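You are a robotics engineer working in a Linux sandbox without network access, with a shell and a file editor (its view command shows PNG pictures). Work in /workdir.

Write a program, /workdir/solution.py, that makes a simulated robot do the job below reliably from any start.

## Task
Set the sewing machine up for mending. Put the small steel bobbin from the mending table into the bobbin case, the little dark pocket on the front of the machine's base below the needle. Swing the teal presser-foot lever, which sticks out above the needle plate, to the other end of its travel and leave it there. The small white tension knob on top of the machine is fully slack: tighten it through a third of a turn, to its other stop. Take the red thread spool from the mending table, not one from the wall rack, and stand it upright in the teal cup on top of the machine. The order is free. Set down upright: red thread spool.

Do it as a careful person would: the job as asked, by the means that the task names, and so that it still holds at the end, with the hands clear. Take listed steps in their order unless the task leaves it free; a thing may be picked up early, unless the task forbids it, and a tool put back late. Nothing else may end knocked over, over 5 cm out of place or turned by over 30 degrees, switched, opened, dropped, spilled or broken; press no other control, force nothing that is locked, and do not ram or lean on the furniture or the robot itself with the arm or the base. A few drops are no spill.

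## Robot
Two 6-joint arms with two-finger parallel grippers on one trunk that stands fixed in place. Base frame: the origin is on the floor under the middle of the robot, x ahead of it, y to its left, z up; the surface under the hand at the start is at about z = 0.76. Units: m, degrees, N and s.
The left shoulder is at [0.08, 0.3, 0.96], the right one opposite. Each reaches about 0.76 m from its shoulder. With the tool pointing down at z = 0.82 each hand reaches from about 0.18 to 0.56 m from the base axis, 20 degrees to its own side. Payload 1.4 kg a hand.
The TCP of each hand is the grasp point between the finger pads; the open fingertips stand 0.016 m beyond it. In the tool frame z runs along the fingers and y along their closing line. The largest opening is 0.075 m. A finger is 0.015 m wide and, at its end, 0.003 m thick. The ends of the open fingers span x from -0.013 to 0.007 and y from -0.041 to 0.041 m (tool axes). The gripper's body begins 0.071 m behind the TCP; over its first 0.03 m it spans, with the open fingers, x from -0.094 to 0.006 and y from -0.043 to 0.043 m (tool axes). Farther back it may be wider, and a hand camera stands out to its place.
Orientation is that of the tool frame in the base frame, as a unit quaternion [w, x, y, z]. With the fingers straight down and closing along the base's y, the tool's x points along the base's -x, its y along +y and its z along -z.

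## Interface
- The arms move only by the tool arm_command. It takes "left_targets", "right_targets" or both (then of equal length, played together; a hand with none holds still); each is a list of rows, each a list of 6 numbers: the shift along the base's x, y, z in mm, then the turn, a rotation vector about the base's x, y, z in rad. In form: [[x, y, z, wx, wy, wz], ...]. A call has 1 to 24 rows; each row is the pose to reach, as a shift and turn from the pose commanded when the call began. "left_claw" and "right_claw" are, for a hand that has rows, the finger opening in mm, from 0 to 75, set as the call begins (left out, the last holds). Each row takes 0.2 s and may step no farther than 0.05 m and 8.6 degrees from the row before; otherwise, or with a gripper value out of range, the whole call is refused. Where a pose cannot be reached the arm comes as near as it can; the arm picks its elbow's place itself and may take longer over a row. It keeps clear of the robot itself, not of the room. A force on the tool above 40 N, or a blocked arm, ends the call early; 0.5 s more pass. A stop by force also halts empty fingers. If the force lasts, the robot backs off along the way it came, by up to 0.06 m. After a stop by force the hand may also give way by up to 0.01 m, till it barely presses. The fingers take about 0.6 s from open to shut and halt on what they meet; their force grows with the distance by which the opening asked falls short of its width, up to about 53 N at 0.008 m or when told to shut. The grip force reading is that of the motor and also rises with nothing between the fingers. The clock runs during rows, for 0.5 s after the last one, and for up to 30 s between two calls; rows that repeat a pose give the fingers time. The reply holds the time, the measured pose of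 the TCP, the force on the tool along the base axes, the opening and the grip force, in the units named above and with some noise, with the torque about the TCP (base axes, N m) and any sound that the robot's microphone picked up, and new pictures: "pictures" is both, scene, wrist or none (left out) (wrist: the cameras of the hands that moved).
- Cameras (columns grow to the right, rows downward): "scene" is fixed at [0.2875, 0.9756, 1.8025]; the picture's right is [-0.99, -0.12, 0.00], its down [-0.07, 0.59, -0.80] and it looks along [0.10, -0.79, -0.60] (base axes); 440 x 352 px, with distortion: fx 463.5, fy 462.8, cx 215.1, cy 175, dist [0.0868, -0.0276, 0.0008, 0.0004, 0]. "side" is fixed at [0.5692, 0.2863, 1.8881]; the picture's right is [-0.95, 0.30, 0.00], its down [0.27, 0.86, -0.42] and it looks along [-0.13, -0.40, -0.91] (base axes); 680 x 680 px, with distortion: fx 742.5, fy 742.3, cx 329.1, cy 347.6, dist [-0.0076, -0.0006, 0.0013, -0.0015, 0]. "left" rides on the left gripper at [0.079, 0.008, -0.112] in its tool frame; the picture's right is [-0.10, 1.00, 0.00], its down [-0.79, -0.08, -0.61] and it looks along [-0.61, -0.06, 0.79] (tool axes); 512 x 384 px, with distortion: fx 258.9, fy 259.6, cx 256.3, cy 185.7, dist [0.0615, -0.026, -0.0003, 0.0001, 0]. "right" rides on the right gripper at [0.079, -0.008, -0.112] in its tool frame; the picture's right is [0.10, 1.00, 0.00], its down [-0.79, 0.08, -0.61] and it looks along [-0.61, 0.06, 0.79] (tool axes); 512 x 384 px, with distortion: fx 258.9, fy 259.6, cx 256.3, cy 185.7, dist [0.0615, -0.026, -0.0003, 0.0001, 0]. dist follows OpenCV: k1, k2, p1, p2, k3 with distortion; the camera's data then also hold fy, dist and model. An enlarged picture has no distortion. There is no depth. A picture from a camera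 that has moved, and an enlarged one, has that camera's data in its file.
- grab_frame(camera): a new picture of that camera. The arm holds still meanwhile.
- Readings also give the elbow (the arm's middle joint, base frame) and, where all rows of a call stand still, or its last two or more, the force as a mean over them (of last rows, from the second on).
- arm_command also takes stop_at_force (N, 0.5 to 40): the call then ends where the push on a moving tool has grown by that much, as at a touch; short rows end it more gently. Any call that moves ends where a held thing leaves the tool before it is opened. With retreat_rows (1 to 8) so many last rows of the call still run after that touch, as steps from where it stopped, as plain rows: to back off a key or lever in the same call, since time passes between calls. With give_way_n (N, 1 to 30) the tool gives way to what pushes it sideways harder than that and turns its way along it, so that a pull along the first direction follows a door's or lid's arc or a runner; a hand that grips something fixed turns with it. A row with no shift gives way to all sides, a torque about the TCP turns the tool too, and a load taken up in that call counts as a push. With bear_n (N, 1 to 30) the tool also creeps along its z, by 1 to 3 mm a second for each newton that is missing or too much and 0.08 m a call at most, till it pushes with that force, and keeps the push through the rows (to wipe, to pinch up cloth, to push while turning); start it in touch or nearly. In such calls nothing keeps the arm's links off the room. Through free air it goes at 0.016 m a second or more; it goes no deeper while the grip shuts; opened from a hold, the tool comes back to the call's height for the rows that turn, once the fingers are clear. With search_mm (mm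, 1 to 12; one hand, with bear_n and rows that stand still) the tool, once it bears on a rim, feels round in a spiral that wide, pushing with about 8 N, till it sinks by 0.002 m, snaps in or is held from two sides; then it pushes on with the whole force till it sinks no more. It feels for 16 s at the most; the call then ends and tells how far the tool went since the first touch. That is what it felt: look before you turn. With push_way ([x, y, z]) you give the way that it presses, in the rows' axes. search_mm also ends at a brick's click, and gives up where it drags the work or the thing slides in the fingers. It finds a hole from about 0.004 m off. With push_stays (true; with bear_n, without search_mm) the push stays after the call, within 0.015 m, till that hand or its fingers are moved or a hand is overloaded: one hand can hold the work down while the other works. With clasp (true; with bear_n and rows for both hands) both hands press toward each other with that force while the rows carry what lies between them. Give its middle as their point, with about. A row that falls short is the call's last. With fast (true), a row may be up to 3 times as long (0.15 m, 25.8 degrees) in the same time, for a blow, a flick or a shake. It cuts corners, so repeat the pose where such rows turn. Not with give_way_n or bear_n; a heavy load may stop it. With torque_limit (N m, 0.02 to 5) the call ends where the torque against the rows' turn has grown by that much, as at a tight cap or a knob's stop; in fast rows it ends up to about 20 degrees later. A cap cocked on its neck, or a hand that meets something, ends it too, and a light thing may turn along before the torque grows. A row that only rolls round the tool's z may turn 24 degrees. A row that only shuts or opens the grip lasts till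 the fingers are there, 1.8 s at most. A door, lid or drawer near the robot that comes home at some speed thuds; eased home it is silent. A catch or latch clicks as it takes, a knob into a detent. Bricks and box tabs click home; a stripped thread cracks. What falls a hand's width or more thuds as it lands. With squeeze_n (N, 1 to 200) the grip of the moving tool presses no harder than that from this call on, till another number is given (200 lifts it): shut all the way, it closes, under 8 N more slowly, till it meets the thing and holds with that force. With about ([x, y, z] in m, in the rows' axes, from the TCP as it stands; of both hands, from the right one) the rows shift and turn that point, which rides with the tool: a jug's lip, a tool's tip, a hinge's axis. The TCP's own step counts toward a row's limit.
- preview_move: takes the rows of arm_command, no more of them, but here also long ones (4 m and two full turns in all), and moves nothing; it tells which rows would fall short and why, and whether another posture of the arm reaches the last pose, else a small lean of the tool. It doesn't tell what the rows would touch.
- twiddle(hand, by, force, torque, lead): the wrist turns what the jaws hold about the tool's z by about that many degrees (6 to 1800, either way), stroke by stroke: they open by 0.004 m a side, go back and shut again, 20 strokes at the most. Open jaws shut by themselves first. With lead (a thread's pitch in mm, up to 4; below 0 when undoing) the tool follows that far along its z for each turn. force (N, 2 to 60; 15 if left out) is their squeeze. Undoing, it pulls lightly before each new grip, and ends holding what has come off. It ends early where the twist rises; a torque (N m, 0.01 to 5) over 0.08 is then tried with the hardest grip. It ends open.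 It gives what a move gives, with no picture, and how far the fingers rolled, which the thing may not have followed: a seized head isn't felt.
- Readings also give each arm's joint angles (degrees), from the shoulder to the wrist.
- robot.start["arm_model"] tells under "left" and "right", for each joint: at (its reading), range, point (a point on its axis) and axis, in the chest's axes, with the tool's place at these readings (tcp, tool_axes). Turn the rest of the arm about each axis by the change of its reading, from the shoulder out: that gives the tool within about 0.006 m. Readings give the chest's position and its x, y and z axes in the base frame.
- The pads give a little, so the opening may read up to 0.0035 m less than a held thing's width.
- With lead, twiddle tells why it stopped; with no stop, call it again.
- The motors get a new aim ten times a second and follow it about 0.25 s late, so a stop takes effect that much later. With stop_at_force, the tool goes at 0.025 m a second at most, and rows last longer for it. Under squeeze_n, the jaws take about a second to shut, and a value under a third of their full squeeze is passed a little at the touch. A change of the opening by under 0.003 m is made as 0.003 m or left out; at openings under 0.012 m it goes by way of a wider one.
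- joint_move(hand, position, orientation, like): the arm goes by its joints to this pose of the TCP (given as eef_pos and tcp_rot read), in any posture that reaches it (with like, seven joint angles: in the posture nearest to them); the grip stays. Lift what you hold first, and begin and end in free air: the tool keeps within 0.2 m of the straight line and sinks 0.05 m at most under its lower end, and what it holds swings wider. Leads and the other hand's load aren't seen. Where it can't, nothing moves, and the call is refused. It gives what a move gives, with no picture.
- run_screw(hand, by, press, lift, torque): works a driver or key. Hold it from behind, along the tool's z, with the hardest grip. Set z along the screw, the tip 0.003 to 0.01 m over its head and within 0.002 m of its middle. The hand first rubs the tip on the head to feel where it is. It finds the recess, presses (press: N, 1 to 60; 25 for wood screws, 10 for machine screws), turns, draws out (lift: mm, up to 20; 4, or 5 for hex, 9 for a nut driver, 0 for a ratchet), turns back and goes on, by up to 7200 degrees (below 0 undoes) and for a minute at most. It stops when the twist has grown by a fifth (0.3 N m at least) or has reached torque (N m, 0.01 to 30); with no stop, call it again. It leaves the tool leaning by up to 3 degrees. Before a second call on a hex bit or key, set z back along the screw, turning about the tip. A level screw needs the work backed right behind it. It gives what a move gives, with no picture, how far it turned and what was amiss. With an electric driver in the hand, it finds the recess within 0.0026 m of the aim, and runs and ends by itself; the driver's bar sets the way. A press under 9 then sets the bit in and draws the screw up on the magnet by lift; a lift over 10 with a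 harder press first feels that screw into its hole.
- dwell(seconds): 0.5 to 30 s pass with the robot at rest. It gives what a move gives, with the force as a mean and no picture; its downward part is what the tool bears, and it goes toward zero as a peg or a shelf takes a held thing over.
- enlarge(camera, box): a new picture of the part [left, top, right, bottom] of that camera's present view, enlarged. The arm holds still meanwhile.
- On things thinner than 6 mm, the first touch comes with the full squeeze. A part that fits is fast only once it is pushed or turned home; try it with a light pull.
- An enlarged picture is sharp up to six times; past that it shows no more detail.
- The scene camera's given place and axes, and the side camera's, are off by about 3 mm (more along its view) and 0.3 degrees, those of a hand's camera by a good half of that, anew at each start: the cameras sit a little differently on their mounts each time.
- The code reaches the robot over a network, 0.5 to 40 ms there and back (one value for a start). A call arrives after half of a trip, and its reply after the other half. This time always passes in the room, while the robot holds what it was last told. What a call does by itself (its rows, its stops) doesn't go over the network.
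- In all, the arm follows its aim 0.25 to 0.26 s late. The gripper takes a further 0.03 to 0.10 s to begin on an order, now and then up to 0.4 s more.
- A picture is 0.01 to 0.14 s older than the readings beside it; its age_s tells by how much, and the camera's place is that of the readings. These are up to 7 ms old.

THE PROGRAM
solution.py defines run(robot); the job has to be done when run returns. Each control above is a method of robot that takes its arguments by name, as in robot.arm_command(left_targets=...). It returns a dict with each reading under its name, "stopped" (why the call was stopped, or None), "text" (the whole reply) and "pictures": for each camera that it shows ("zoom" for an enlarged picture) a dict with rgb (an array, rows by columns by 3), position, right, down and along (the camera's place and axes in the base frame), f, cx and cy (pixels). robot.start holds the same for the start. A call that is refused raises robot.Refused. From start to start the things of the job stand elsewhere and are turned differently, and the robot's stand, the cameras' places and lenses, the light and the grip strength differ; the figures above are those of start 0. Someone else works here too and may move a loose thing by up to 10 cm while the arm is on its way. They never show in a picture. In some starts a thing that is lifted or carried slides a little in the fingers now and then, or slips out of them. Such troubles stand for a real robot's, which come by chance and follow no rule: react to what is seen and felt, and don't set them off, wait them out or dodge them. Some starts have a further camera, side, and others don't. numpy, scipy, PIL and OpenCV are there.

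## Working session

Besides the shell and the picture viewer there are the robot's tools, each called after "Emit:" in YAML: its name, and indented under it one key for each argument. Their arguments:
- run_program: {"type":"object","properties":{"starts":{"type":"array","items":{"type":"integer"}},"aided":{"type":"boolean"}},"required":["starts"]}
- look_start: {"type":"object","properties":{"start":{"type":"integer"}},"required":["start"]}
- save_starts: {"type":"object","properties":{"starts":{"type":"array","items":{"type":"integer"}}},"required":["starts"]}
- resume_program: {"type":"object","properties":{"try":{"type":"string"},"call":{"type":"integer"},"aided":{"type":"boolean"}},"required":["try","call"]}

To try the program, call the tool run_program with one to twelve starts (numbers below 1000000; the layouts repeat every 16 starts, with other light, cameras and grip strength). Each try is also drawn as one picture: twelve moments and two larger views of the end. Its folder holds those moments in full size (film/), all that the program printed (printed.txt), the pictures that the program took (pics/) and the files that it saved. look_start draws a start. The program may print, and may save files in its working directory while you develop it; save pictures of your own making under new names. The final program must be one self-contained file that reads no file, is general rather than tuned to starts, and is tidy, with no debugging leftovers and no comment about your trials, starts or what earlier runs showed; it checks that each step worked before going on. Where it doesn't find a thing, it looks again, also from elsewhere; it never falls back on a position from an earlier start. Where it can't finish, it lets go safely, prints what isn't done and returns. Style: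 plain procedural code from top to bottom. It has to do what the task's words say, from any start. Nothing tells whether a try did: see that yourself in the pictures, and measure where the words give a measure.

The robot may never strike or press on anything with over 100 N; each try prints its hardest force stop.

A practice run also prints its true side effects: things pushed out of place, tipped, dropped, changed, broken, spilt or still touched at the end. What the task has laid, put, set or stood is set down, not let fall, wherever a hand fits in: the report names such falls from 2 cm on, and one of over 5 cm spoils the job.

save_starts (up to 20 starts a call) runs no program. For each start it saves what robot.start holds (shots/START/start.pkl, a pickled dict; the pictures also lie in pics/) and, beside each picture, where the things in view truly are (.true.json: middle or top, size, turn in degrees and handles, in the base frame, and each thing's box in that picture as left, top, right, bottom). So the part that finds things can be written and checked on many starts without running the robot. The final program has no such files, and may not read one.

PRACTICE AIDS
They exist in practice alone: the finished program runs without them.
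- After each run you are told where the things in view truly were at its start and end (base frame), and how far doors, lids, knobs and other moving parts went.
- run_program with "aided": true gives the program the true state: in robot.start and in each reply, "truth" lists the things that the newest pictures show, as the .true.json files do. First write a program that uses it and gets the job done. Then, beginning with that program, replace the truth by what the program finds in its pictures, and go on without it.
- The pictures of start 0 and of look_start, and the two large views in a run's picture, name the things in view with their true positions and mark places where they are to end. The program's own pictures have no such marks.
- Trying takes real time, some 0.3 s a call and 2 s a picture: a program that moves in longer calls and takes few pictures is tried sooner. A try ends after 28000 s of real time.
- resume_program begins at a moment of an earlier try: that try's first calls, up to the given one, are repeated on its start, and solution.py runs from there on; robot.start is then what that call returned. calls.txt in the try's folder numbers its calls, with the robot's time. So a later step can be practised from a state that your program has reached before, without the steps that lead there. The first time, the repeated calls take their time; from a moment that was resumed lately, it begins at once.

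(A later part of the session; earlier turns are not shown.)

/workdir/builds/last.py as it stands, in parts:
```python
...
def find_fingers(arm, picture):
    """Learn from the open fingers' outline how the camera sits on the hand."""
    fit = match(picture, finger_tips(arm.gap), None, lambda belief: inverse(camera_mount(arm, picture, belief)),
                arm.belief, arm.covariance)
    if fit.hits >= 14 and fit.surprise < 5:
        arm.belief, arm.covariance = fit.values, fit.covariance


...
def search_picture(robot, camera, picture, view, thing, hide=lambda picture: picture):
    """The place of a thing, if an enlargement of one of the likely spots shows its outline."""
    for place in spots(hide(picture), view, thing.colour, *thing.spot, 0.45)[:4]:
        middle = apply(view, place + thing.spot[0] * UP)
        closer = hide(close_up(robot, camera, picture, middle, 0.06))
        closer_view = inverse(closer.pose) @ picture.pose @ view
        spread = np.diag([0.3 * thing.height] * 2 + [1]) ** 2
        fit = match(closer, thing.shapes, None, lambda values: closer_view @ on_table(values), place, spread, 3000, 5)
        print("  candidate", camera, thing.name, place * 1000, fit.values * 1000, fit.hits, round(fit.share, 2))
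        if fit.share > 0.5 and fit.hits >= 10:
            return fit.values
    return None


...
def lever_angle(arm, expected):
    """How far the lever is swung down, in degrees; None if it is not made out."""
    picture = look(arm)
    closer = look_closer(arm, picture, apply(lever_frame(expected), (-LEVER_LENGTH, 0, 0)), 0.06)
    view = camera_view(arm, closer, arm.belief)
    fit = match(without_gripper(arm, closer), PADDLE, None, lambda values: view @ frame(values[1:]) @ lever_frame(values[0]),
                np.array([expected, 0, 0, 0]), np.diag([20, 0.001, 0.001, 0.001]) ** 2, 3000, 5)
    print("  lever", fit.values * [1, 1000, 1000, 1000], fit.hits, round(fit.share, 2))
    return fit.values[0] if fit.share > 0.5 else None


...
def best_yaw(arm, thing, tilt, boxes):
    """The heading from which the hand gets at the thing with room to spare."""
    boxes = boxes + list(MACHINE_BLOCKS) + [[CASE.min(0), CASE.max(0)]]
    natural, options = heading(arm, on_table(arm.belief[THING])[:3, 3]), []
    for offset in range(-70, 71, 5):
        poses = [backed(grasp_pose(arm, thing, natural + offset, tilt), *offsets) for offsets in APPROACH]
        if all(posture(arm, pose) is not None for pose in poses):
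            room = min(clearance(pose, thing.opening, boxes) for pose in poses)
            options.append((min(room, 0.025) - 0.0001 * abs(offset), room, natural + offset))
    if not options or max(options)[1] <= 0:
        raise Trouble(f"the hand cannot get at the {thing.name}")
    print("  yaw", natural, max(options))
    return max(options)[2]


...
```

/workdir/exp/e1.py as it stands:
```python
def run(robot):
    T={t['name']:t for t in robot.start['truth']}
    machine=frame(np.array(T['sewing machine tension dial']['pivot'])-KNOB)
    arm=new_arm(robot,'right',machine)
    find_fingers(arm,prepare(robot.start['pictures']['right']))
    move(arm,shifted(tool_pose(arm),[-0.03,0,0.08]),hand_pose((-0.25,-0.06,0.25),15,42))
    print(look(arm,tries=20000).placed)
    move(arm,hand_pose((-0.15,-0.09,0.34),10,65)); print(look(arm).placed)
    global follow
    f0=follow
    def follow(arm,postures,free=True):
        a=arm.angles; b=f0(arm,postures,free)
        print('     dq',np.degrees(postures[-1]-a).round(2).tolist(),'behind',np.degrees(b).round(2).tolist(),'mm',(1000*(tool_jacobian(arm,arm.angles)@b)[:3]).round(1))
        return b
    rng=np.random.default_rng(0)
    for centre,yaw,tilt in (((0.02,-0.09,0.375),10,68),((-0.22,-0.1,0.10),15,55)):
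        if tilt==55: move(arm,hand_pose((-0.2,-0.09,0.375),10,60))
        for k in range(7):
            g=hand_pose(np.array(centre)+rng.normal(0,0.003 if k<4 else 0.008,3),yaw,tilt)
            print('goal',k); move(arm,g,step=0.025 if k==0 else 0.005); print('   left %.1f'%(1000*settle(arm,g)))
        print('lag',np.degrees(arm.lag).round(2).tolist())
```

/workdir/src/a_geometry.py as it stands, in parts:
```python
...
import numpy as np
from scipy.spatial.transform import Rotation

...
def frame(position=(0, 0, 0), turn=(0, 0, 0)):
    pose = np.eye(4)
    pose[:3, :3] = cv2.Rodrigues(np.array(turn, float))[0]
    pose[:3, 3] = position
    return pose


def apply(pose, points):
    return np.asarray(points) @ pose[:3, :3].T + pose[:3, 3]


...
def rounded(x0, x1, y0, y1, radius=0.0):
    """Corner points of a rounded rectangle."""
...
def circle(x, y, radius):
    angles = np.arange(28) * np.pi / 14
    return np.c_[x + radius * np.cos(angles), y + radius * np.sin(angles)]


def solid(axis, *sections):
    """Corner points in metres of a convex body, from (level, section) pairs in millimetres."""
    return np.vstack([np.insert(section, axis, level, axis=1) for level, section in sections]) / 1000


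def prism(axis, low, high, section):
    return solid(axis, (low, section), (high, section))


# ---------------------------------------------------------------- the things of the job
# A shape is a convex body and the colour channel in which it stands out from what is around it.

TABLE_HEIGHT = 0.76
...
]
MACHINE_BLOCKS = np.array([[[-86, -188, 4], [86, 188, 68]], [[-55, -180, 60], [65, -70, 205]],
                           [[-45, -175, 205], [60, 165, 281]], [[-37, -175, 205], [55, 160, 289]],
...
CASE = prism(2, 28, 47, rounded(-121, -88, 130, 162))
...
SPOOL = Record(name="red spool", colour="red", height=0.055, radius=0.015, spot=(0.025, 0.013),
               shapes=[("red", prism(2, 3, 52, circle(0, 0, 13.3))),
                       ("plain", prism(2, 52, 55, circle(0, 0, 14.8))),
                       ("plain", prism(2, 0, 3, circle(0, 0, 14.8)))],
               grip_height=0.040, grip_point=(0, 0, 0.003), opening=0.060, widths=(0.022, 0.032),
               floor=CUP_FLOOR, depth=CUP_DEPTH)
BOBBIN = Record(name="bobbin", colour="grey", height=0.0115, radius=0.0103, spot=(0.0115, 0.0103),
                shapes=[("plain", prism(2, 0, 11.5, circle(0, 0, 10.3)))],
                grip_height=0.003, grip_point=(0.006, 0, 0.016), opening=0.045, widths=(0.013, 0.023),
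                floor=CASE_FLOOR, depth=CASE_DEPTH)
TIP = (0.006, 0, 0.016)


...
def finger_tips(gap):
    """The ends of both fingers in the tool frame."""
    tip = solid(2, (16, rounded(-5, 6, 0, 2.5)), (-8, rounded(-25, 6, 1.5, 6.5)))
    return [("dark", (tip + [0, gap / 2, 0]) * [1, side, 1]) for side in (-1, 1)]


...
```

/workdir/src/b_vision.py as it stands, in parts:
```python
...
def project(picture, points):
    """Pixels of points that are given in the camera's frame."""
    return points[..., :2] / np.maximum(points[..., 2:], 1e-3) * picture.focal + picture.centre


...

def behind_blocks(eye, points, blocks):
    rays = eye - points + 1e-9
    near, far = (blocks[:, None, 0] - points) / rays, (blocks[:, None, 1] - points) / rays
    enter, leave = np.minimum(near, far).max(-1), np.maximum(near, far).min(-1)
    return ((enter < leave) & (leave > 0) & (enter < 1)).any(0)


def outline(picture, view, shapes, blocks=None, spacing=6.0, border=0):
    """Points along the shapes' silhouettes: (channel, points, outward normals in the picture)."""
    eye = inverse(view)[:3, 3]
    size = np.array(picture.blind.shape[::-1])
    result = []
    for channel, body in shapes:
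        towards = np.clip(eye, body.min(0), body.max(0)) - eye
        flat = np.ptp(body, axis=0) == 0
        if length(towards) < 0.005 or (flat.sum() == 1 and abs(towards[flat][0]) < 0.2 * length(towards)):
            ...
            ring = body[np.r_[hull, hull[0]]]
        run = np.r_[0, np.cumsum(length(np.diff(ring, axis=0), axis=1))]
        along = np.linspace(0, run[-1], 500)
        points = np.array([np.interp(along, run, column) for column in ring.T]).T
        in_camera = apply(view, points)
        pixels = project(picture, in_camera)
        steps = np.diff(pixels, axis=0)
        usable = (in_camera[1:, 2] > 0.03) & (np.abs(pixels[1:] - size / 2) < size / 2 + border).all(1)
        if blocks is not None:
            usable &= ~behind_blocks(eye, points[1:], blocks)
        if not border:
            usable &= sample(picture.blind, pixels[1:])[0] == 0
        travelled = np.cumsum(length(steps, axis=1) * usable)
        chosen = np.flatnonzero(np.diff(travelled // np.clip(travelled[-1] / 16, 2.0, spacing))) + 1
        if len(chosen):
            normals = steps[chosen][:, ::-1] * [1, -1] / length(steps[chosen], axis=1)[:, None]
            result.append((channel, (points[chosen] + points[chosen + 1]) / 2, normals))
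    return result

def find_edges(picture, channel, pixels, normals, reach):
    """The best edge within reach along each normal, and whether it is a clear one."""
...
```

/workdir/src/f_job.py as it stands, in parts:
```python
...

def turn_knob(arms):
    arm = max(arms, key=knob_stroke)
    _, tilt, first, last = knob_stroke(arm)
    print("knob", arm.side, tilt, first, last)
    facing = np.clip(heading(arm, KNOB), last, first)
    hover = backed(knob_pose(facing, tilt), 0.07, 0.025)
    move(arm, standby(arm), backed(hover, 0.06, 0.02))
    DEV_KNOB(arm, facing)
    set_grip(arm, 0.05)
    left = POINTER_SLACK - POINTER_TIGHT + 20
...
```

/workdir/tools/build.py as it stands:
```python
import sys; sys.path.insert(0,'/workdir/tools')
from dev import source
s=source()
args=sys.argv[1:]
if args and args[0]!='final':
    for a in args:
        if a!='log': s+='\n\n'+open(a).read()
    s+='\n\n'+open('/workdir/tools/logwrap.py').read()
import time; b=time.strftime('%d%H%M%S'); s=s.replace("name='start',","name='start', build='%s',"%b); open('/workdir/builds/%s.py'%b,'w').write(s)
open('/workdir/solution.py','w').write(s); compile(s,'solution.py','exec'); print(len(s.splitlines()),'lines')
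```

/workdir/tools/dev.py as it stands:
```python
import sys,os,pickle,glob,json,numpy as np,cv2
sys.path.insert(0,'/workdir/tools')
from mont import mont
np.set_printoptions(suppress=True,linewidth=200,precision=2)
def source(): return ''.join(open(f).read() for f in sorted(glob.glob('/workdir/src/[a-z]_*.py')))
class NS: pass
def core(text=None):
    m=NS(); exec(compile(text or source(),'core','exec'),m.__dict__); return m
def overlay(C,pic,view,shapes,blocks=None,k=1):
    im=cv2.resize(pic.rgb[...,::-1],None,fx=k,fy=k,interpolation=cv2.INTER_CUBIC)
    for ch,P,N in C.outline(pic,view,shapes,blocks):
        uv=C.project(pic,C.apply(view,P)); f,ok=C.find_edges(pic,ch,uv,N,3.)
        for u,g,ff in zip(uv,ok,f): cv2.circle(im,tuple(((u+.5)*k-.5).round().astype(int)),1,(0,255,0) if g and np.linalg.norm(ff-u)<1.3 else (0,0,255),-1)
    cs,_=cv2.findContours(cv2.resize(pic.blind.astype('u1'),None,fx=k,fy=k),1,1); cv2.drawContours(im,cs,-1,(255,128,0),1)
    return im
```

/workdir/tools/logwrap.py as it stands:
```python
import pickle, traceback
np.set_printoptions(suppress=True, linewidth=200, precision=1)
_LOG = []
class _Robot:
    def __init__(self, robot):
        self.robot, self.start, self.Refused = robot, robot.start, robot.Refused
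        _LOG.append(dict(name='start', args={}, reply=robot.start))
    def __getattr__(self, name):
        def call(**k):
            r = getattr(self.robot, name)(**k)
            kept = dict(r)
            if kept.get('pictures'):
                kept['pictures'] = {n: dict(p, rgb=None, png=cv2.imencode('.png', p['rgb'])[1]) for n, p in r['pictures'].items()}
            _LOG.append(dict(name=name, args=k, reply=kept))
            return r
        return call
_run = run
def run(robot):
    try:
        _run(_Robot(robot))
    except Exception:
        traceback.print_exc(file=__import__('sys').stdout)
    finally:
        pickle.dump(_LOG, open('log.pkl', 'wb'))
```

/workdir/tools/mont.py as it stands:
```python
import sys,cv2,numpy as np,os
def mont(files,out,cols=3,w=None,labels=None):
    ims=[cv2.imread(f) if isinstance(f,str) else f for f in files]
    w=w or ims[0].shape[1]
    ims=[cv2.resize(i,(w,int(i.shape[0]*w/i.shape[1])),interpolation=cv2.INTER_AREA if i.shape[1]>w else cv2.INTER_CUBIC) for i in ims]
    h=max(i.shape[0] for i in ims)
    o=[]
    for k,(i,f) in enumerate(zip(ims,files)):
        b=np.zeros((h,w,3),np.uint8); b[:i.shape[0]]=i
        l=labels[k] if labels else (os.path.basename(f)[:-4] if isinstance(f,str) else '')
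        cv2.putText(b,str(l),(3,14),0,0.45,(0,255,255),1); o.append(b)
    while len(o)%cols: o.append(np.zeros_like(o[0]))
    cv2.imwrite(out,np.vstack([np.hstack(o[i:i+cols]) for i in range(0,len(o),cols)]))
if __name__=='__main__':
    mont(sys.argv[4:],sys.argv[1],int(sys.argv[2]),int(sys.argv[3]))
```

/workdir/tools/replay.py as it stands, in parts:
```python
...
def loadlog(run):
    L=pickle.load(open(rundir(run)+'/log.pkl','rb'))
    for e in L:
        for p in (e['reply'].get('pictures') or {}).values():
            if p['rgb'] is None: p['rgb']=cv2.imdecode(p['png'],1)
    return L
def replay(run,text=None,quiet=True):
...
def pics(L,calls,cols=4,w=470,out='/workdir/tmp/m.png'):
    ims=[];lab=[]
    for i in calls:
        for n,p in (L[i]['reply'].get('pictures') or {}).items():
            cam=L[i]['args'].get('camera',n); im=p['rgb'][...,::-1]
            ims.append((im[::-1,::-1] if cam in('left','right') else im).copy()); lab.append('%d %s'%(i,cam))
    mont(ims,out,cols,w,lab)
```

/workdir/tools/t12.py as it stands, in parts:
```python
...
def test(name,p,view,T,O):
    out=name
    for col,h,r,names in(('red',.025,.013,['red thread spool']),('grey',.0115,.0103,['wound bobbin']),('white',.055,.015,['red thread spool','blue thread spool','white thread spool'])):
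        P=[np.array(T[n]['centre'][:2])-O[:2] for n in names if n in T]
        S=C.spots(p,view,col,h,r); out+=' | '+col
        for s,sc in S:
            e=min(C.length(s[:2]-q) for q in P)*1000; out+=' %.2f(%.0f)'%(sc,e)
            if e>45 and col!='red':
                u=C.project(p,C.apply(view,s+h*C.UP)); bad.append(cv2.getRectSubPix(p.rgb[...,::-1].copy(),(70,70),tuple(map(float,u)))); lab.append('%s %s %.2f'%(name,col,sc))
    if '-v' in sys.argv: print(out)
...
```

View /workdir/tmp/m.png

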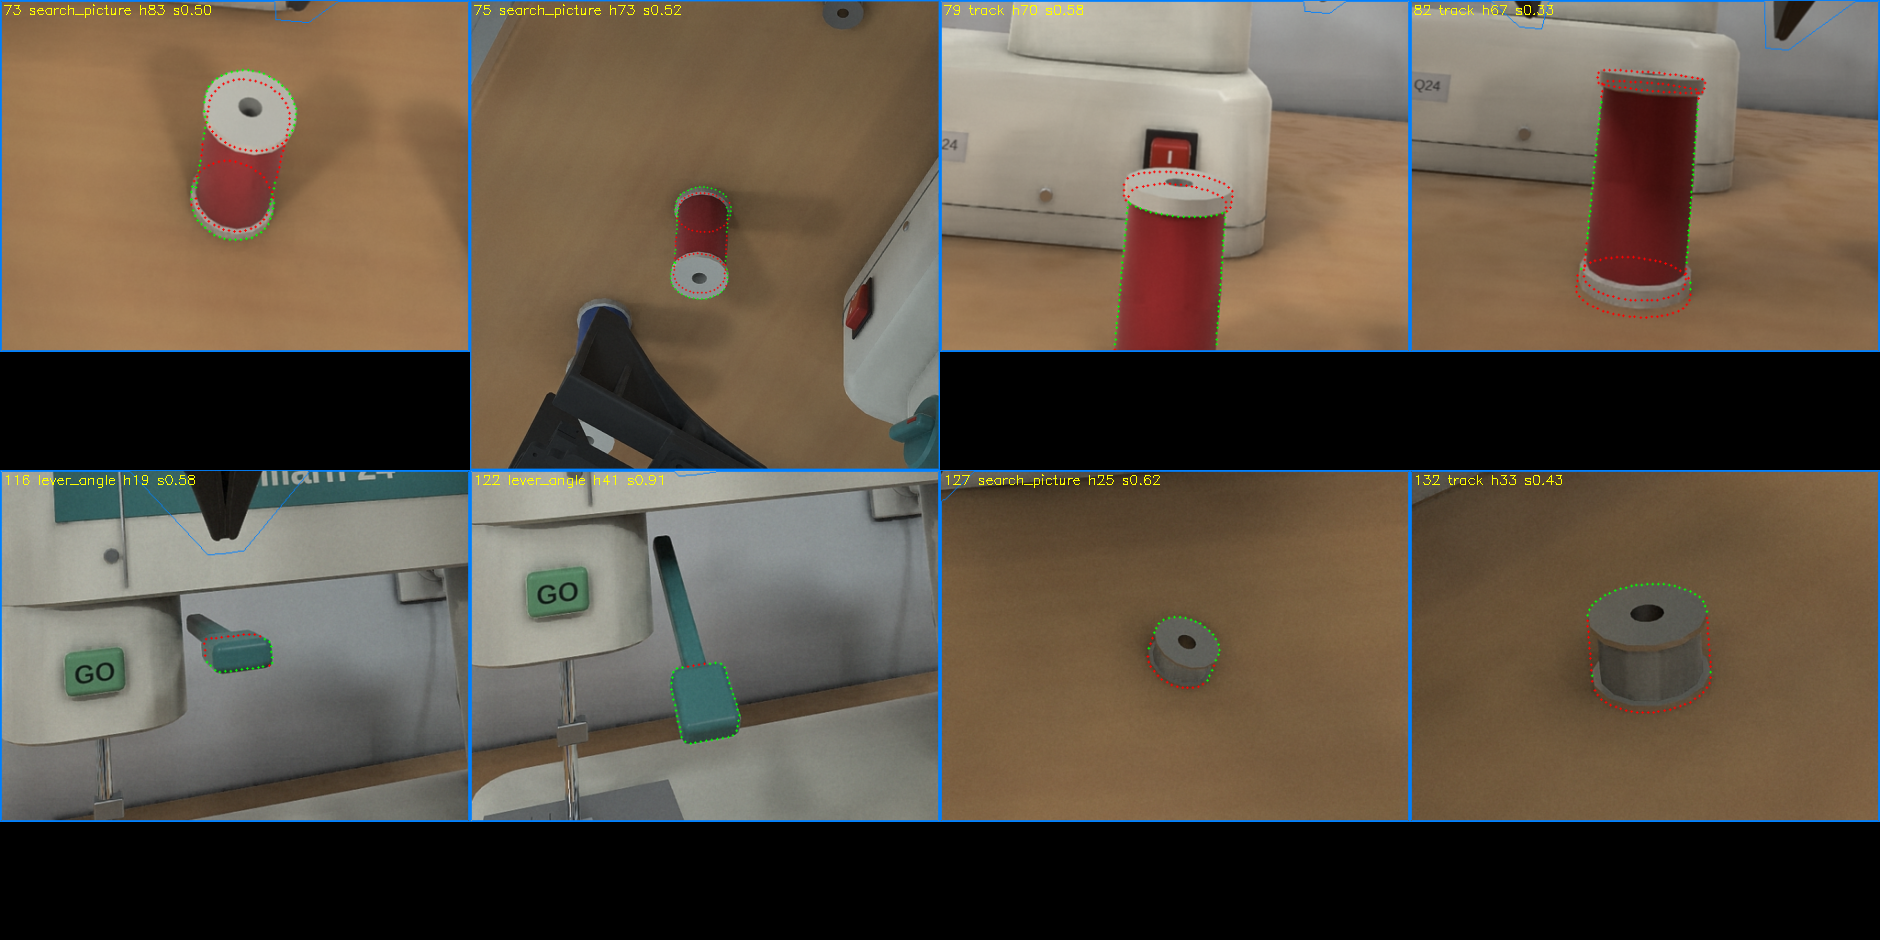

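View /workdir/tmp/n.png

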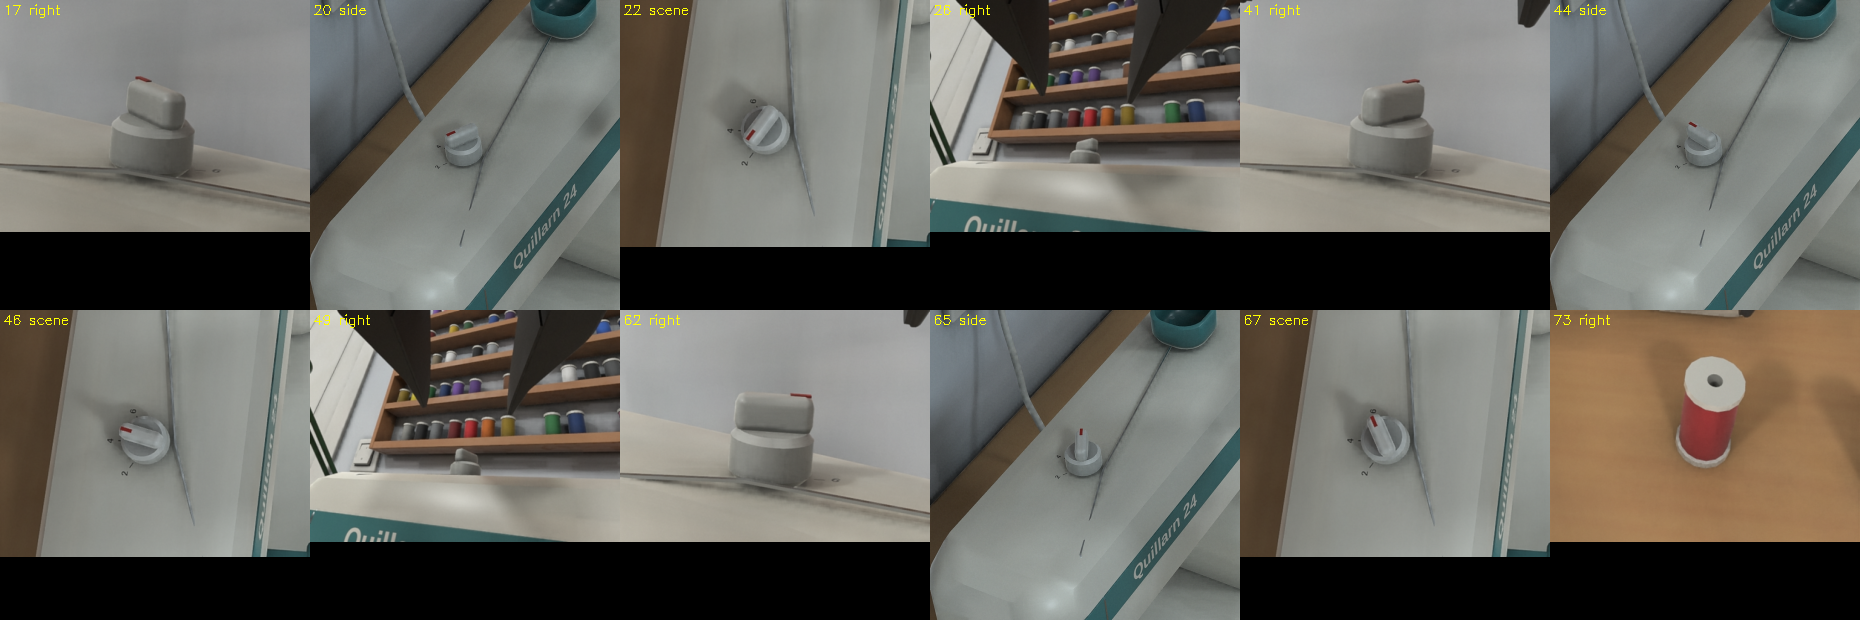

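```bash
cd /workdir && python3 - <<'E'
s=open('src/b_vision.py').read()
i=s.index("def behind_blocks"); j=s.index("def outline")
s=s[:i]+'''def behind_blocks(eye, points, blocks):
    """Which points are hidden from the eye by convex blocks that are given by their faces."""
    hidden = np.zeros(len(points), bool)
    for planes in blocks:
        slopes = (eye - points) @ planes[:, :3].T + 1e-12
        cuts = -(points @ planes[:, :3].T + planes[:, 3] + 0.0002) / slopes
        hidden |= np.where(slopes < 0, cuts, 0).max(1).clip(0) < np.where(slopes > 0, cuts, 1).min(1).clip(None, 1)
    return hidden


'''+s[j:]
s=s.replace("def outline(picture, view, shapes, blocks=None, spacing=6.0, border=0):","def outline(picture, view, shapes, blocks, spacing=6.0, border=0):")
s=s.replace("""        if blocks is not None:
            usable &= ~behind_blocks(eye, points[1:], blocks)
""","""        usable &= ~behind_blocks(eye, points[1:], blocks)
""")
open('src/b_vision.py','w').write(s)
s=open('src/a_geometry.py').read()
s=s.replace("from scipy.spatial.transform","from scipy.spatial import ConvexHull\nfrom scipy.spatial.transform")
s=s.replace('''def prism(axis, low, high, section):
    return solid(axis, (low, section), (high, section))
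''','''def prism(axis, low, high, section):
    return solid(axis, (low, section), (high, section))


def faces(bodies):
    return [ConvexHull(body).equations for body in bodies]
''')
i=s.index("MACHINE_BLOCKS ="); j=s.index("CASE = ")
s=s[:i]+'''MACHINE_BOXES = [prism(2, 4, 68, rounded(-86, 86, -188, 188)), prism(2, 60, 205, rounded(-55, 65, -180, -70)),
                 prism(2, 205, 281, rounded(-45, 60, -175, 165)), prism(2, 205, 289, rounded(-37, 55, -175, 160)),
                 prism(2, 160, 205, rounded(-38, 55, 118, 168))]
MACHINE_BLOCKS = faces(MACHINE_BOXES)
'''+s[j:]
s=s.replace("TIP = (0.006, 0, 0.016)\n","SPOOL.blocks, BOBBIN.blocks = faces(body for _, body in SPOOL.shapes), []\nTIP = (0.006, 0, 0.016)\n")
open('src/a_geometry.py','w').write(s)
import re
for f in('c_arm','e_table','f_job'):
    s=open(f'src/{f}.py').read()
    s=s.replace("thing.shapes, None,","thing.shapes, thing.blocks,").replace("finger_tips(arm.gap), None,","finger_tips(arm.gap), [],").replace("PADDLE, None,","PADDLE, [],")
    s=s.replace("boxes + list(MACHINE_BLOCKS) + [[CASE.min(0), CASE.max(0)]]","boxes + [[body.min(0), body.max(0)] for body in MACHINE_BOXES + [CASE]]")
    open(f'src/{f}.py','w').write(s)
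E
sed -i 's/def overlay(C,pic,view,shapes,blocks=None,k=1)/def overlay(C,pic,view,shapes,blocks=(),k=1)/' tools/dev.py
cd tools; cat > t13.py <<'E'
from replay import *
from scipy.optimize import least_squares
C0,L,M=replay('009_start4'); C=core()
T={t['name']:t for t in L[0]['reply']['truth']}; O=np.array(T['sewing machine tension dial']['pivot'])-C.KNOB
def spool(p): return [("red",C.prism(2,p[0],p[1],C.circle(0,0,p[2]))),("plain",C.prism(2,p[1],p[3],C.circle(0,0,p[4]))),("plain",C.prism(2,p[5],p[0],C.circle(0,0,p[4])))]
def bobbin(p): return [("plain",C.solid(2,(p[0],C.circle(0,0,p[1])))),("dark",C.solid(2,(p[0],C.circle(0,0,p[2])))),("plain",C.prism(2,p[3],p[0]-.5,C.circle(0,0,p[4])))]
ims=[]
for name,mk,p0,S in(('red thread spool',spool,[3,52,13.5,55,14.8,0.],C0.SPOOL.shapes),('wound bobbin',bobbin,[11.5,10.3,2.7,.5,9.3],C0.BOBBIN.shapes)):
    ms=[m for m in M if m.shapes is S and m.picture.rgb.shape[0]==384]; P=np.r_[np.array(T[name]['centre'][:2])-O[:2],0]
    p=np.array(p0); n=len(p); views=[m.view@C.frame(P-np.r_[(m.fit.values[27:29] if len(m.fit.values)>3 else m.fit.values[:2]),0]) for m in ms]
    off=np.zeros((len(ms),3))
    for reach in(10,6,4,3,3):
        rows=[];rhs=[]
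        for i,(m,v) in enumerate(zip(ms,views)):
            sh=mk(p); bl=C.faces(b for _,b in sh if np.ptp(b[:,2])>0); v=v@C.frame(off[i]/1000)
            for k,s in enumerate(sh):
                for ch,Q,N in C.outline(m.picture,v,[s],bl):
                    uv=C.project(m.picture,C.apply(v,Q)); f,ok=C.find_edges(m.picture,ch,uv,N,reach); r=((f-uv)*N).sum(1); w=ok/(1+(3*r/reach)**2)
                    W=np.linalg.pinv(np.c_[s[1],np.ones(len(s[1]))]); J=np.zeros((len(Q),n+3*len(ms)))
                    for a in range(n):
                        d=(mk(p+np.eye(n)[a]*.1)[k][1]-s[1]); dQ=np.c_[Q,np.ones(len(Q))]@W@d
                        J[:,a]=((C.project(m.picture,C.apply(v,Q+dQ))-uv)*N).sum(1)/.1
                    for a in range(3): J[:,n+3*i+a]=((C.project(m.picture,C.apply(v,Q+np.eye(3)[a]*1e-4))-uv)*N).sum(1)/.1
                    rows.append(J*w[:,None]); rhs.append(r*w)
        pr=np.r_[[.5]*n,[1/.5]*off.size]; A=np.vstack(rows+[np.diag(pr)]); b=np.concatenate(rhs+[-pr*np.r_[p-p0,off.ravel()]])
        d=np.linalg.lstsq(A,b,rcond=None)[0]; p=p+d[:n]; off+=d[n:].reshape(-1,3)
    print(name,p,off.tolist().__len__(),off)
    for m,v,o in list(zip(ms,views,off))[:3]:
        sh=mk(p); ims.append(overlay(C,m.picture,v@C.frame(o/1000),sh,C.faces(b for _,b in sh if np.ptp(b[:,2])>0))[::-1,::-1].copy())
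mont(ims,'../tmp/m.png',3,512)
E
python3 t13.py
```

```text
red thread spool [ 5.55 50.99 13.46 55.51 14.73  0.87] 9 [[ 0.6   0.51  0.21]
 [-0.23  0.01  0.05]
 [-0.3   0.07 -0.13]
 [ 0.56  0.86  0.04]
 [-0.33  0.   -0.02]
 [ 0.2   0.1   0.03]
 [ 0.65  0.78  0.08]
 [-0.39  0.15 -0.06]
 [ 0.13  0.21 -0.03]]
wound bobbin [12.32 10.12  2.85  1.89  9.99] 6 [[ 0.76  1.3  -0.07]
 [ 0.8  -0.04  0.46]
 [ 0.82  1.46 -0.08]
 [ 0.63  0.42 -0.05]
 [ 0.79  1.36 -0.04]
 [ 0.61  0.49 -0.08]]
```

View /workdir/tmp/m.png

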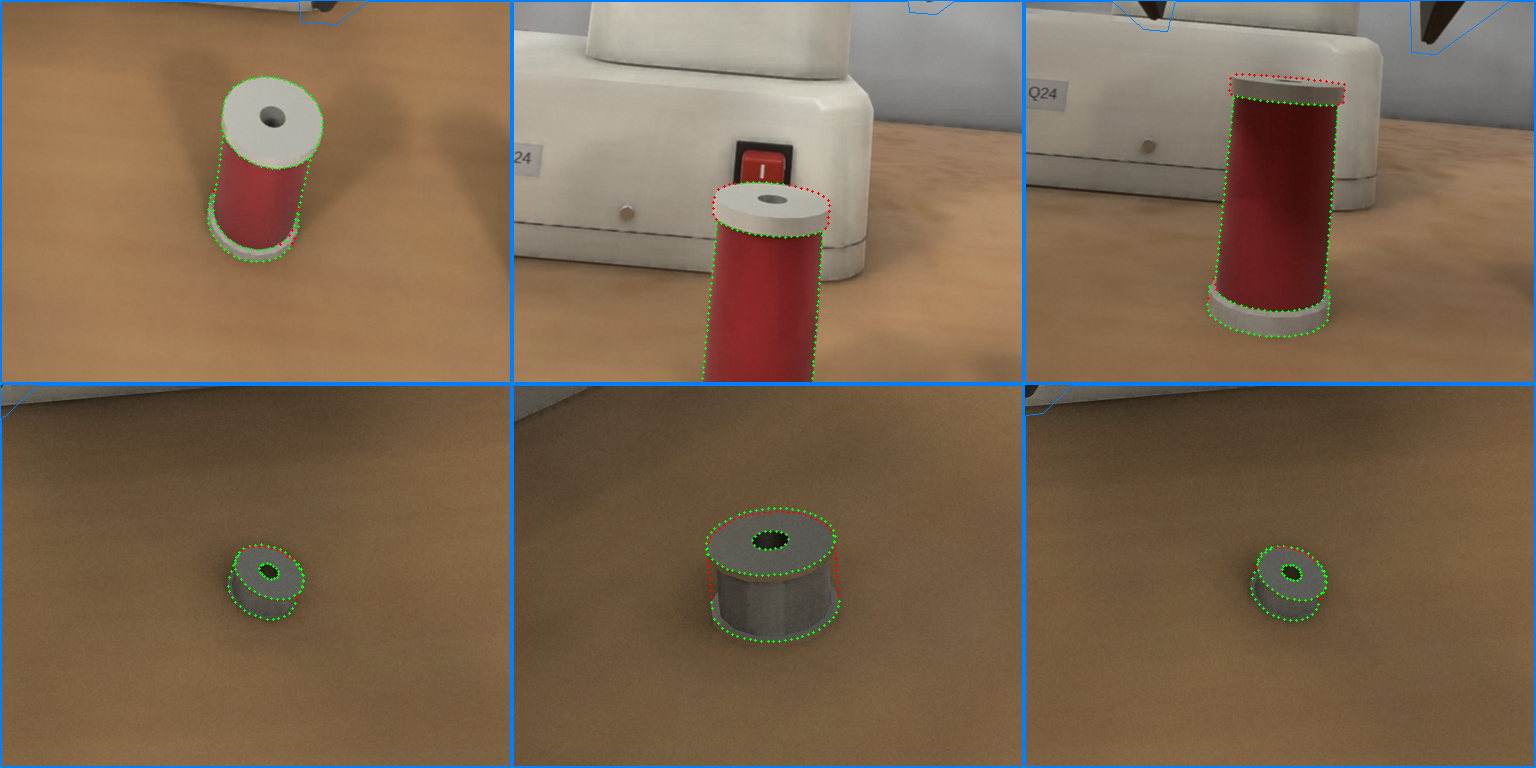

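```bash
cd /workdir && python3 - <<'E'
s=open('src/a_geometry.py').read()
s=s.replace('''[("red", prism(2, 3, 52, circle(0, 0, 13.3))),
                       ("plain", prism(2, 52, 55, circle(0, 0, 14.8))),
                       ("plain", prism(2, 0, 3, circle(0, 0, 14.8)))]''','''[("red", prism(2, 5.1, 50.7, circle(0, 0, 13.5))),
                       ("plain", prism(2, 50.7, 55.2, circle(0, 0, 14.75))),
                       ("plain", prism(2, 0.5, 5.1, circle(0, 0, 14.75)))]''')
s=s.replace('''shapes=[("plain", prism(2, 0, 11.5, circle(0, 0, 10.3)))]''','''shapes=[("plain", prism(2, 11.7, 12, circle(0, 0, 10.15))),
                        ("dark", solid(2, (12, circle(0, 0, 2.85)))),
                        ("plain", prism(2, 1.5, 1.8, circle(0, 0, 10.1))),
                        ("plain", prism(2, 1.8, 11.7, circle(0, 0, 9.1)))]''')
s=s.replace("SPOOL.blocks, BOBBIN.blocks = faces(body for _, body in SPOOL.shapes), []","SPOOL.blocks, BOBBIN.blocks = (faces(body for kind, body in thing.shapes if kind != \"dark\") for thing in (SPOOL, BOBBIN))")
s=s.replace("height=0.0115, radius=0.0103, spot=(0.0115, 0.0103)","height=0.012, radius=0.0103, spot=(0.012, 0.0103)")
open('src/a_geometry.py','w').write(s)
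s=open('src/f_job.py').read()
s=s.replace("    turn_knob(arms)\n","")
open('src/f_job.py','w').write(s)
E
python3 tools/build.py log
```

```text
995 lines
```

Emit:
run_program:
  starts: [4]
  aided: true

```text
start 4: the program ran to its end; ended at 132 s after 119 calls; force stops 0; side effects: spool red tipped; picture: runs/010_start4/film.png
truly, at the start (base frame, m): wound bobbin middle [0.468, -0.094, 0.766], turned -4.0 degrees; sewing machine bobbin case top [0.543, 0.046, 0.792], turned -90.0 degrees; sewing machine foot lever middle [0.589, 0.002, 0.948], turned to 0.0 degrees (shut 0.0, open 35.0); sewing machine tension dial middle [0.658, -0.04, 1.06], turned to 0.0 degrees (shut 0.0, open 120.0); red thread spool middle [0.463, -0.252, 0.787], turned 27.0 degrees; sewing machine spool cup top [0.668, -0.19, 1.052], turned -90.0 degrees; blue thread spool middle [0.448, -0.35, 0.787], turned 0.0 degrees; white thread spool middle [0.458, -0.39, 0.787], turned 0.0 degrees; denim patch middle [0.447, 0.243, 0.761], its own corners [[0.488, 0.166, 0.761], [0.513, 0.292, 0.761], [0.408, 0.319, 0.761], [0.384, 0.193, 0.761]], 100% lying open; sewing machine power switch middle [0.556, -0.25, 0.796], turned to -0.0 degrees (shut 0.0, open 20.0); sewing machine stitch dial middle [0.581, -0.225, 0.9], turned to 0.0 degrees (shut 0.0, open 120.0); bobbin winder spindle middle [0.6, -0.48, 0.8], turned to -0.0 degrees (shut 0.0, open 360.0); sewing machine hand wheel middle [0.658, -0.302, 1.0], turned to -0.0 degrees (shut 0.0, open 360.0); bobbin winder button middle [0.56, -0.52, 0.797], slid to -0.0 (shut 0.0, open 0.003); bobbin winder middle [0.588, -0.52, 0.788], turned -90.0 degrees; sewing machine middle [0.633, -0.1, 0.916], turned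 -90.0 degrees
truly, at the end (base frame, m): wound bobbin middle [0.545, 0.045, 0.8], turned 54.0 degrees; sewing machine bobbin case top [0.543, 0.046, 0.792], turned -90.0 degrees; sewing machine foot lever middle [0.6, 0.002, 0.914], turned to 35.0 degrees (shut 0.0, open 35.0); sewing machine tension dial middle [0.658, -0.04, 1.06], turned to 0.0 degrees (shut 0.0, open 120.0); red thread spool middle [0.66, -0.191, 1.082], turned 39.0 degrees; sewing machine spool cup top [0.668, -0.19, 1.052], turned -90.0 degrees; blue thread spool middle [0.448, -0.35, 0.787], turned 0.0 degrees; white thread spool middle [0.458, -0.39, 0.787], turned 0.0 degrees; denim patch middle [0.447, 0.243, 0.761], its own corners [[0.488, 0.166, 0.761], [0.513, 0.292, 0.761], [0.408, 0.319, 0.761], [0.384, 0.193, 0.761]], 100% lying open; sewing machine stitch dial middle [0.581, -0.225, 0.9], turned to 0.0 degrees (shut 0.0, open 120.0); sewing machine power switch middle [0.555, -0.25, 0.796], turned to -0.0 degrees (shut 0.0, open 20.0); sewing machine hand wheel middle [0.658, -0.302, 1.0], turned to -0.0 degrees (shut 0.0, open 360.0); sewing machine start button middle [0.604, 0.048, 0.94], slid to -0.0 (shut 0.0, open 0.003); bobbin winder button middle [0.56, -0.52, 0.797], slid to -0.0 (shut 0.0, open 0.003); bobbin winder spindle middle [0.6, -0.48, 0.8], turned to -0.0 degrees (shut 0.0, open 360.0); sewing machine middle [0.632, -0.1, 0.916], turned -90.0 degrees
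truly, parts that move: sewing machine foot lever turns from 0 (shut) to 35 (open) degrees: 0 at the start, 0 to 35 on the way, 35 at the end; sewing machine tension dial turns from 0 (shut) to 120 (open) degrees: 0 at the start, 0 to 0 on the way, 0 at the end; sewing machine power switch turns from 0 (shut) to 20 (open) degrees: -0 at the start, -0 to -0 on the way, -0 at the end; sewing machine stitch dial turns from 0 (shut) to 120 (open) degrees: 0 at the start, 0 to 0 on the way, 0 at the end; bobbin winder spindle turns from 0 (shut) to 360 (open) degrees: -0 at the start, -0 to -0 on the way, -0 at the end; sewing machine hand wheel turns from 0 (shut) to 360 (open) degrees: -0 at the start, -0 to -0 on the way, -0 at the end; bobbin winder button slides from 0 (shut) to 3 (open) mm: -0 at the start, -0 to -0 on the way, -0 at the end; sewing machine start button slides from 0 (shut) to 3 (open) mm: -0 at the start, -0 to -0 on the way, -0 at the end
spool 10.185972136210554 66
  candidate right red spool [-192. -150.    0.] [-184.  -151.4    0. ] 119 0.96
  yaw 6.7284766688308135 (0.024, np.float64(0.02780671764408213), np.float64(-3.2715233311691865))
  track red spool [-184.7 -152. ] 72 0.77 0.4 True
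  track red spool [-184.3 -151.9] 134 0.81 2.0 True
  track red spool [-184.1 -151.8] 88 0.55 1.8 True
  settle 0.6095338991211132
  gap 0.028
  load [-184.4 -151.8   -0.3] 0.028
  load [-184.5 -151.8   18.7] 0.028
  load [-162.7 -102.2  340.2] 0.028
  load [ -42.4 -100.8  344.1] 0.028
  load [ 20.6 -89.4 324.3] 0.028
  settle 3.3344249815215203
  load [ 21.  -89.6 319.1] 0.028
  behind [-0.   0.9  0.5  1.1  0.1 -0.3]
  load [ 22.5 -89.1 309.7] 0.028
  gap 0.048
  lever [ 0.7 -0.1 -0.4  0. ] 18 0.55
  behind [-0.3  0.7 -0.4 -0.1 -0.  -0.1] [ 2.9  2.2 -4.1]
  lever [34.5 -0.1  0.4 -0.3] 41 0.91
  candidate left bobbin [-182.   10.    0.] [-179.1    7.3    0. ] 66 0.64
  yaw -44.12764268384542 (0.025, np.float64(0.05634892131894271), np.float64(-44.12764268384542))
  track bobbin [-179.1    5.3] 112 0.66 0.4 True
  track bobbin [-179.1    5.2] 109 0.61 0.3 True
  track bobbin [-179.1    5. ] 95 0.62 1.0 True
  settle 0.30884744875919223
  gap 0.019
  load [-178.7    5.6    0.1] 0.019
  load [-179.2    4.4   17.9] 0.019
  load [-167.1  150.3   76.4] 0.0189
  load [-163.6  148.8   78.7] 0.0189
  load [-104.5  146.5   59.6] 0.0189
  settle 0.8023928463499634
  load [-105.   146.1   52.3] 0.0189
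  behind [ 0.1 -0.1  0.1  0.1  0.2  0.1]
  load [-104.5  146.    38.6] 0.0189
  gap 0.0192
```

```bash
cd /workdir/tools; python3 - <<'E'
from replay import *
L=loadlog('010_start4')
z=[i for i,e in enumerate(L) if e['name']=='enlarge']; print(z)
pics(L,z[4:12]+z[-8:],4,470)
for i,e in enumerate(L):
    if e['name']=='arm_command' and (36<i<66 or i>103):
        h='left' if 'left_targets' in e['args'] else 'right'; r=e['reply']
        print(i,h[0],len(e['args'][h+'_targets']),e['args'].get(h+'_claw'),r[h+'_eef_pos'],r[h+'_force'],r[h+'_finger_gap'],r[h+'_grasp_force'])
E
```

```text
[17, 22, 25, 28, 32, 35, 39, 42, 45, 53, 56, 61, 67, 72, 77, 82, 85, 88, 92, 95, 99, 102, 105, 109, 112, 117]
37 r 12 None [0.4851, -0.2026, 1.1335] [-2.9, -1.4, -2.4] 0.028 26.6
40 r 6 None [0.6056, -0.204, 1.1374] [-6.0, 0.5, -3.0] 0.028 25.9
43 r 7 None [0.6681, -0.1931, 1.118] [-7.8, -1.1, -4.3] 0.028 26.0
46 r 3 None [0.6676, -0.1928, 1.1045] [-2.9, 0.0, -2.2] 0.028 26.1
47 r 3 None [0.6685, -0.1938, 1.11] [0.0, 1.7, -2.7] 0.028 26.6
48 r 3 None [0.6658, -0.193, 1.1142] [-3.6, -0.4, -3.3] 0.028 25.6
49 r 3 None [0.6683, -0.1931, 1.1136] [-1.7, -0.4, 0.6] 0.028 26.8
50 r 3 None [0.6677, -0.1925, 1.1081] [-3.9, -1.8, -1.1] 0.028 26.6
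51 r 3 None [0.6686, -0.1927, 1.114] [-4.0, 0.3, -3.4] 0.028 25.7
54 r 11 None [0.6684, -0.1924, 1.1033] [5.2, 1.7, 4.4] 0.028 25.9
57 r 7 48.0 [0.6674, -0.193, 1.1009] [0.4, 0.4, 2.1] 0.048 0.2
58 r 6 None [0.6669, -0.1925, 1.1203] [-5.5, -1.5, -2.8] 0.048 0.1
59 r 4 None [0.6086, -0.2019, 1.1361] [-2.9, -0.9, -3.0] 0.048 0.1
62 r 13 None [0.4044, -0.1706, 1.0065] [-1.1, -1.3, 0.5] 0.048 0.0
63 r 7 None [0.3458, -0.2981, 0.9814] [-3.5, 0.7, -2.1] 0.048 0.0
64 l 17 None [0.4986, 0.0249, 0.9857] [-2.8, 3.3, -1.3] 0.075 0.1
65 l 7 0 [0.5006, 0.0235, 0.988] [-2.6, 2.9, 0.3] 0.0001 0.0
106 l 3 None [0.5399, 0.0509, 0.8259] [0.5, -0.5, 1.4] 0.0189 30.9
107 l 3 None [0.5393, 0.0505, 0.8247] [-2.7, 1.4, 1.1] 0.0189 31.3
110 l 6 None [0.5397, 0.0503, 0.811] [-1.9, 1.4, 1.7] 0.0189 31.2
113 l 7 24.9 [0.5399, 0.0502, 0.8113] [-3.9, 2.5, 1.7] 0.0192 0.1
114 l 6 None [0.5392, 0.049, 0.8135] [2.8, 0.0, -10.2] 0.0196 0.2
115 l 4 None [0.4837, 0.0547, 0.8513] [4.6, -1.0, -2.6] 0.0249 0.1
118 l 9 None [0.4075, 0.0438, 1.0055] [2.6, -1.1, 0.3] 0.0249 0.0
119 l 12 None [0.3518, 0.3022, 0.9911] [-0.9, -0.5, -1.9] 0.0249 0.0
```

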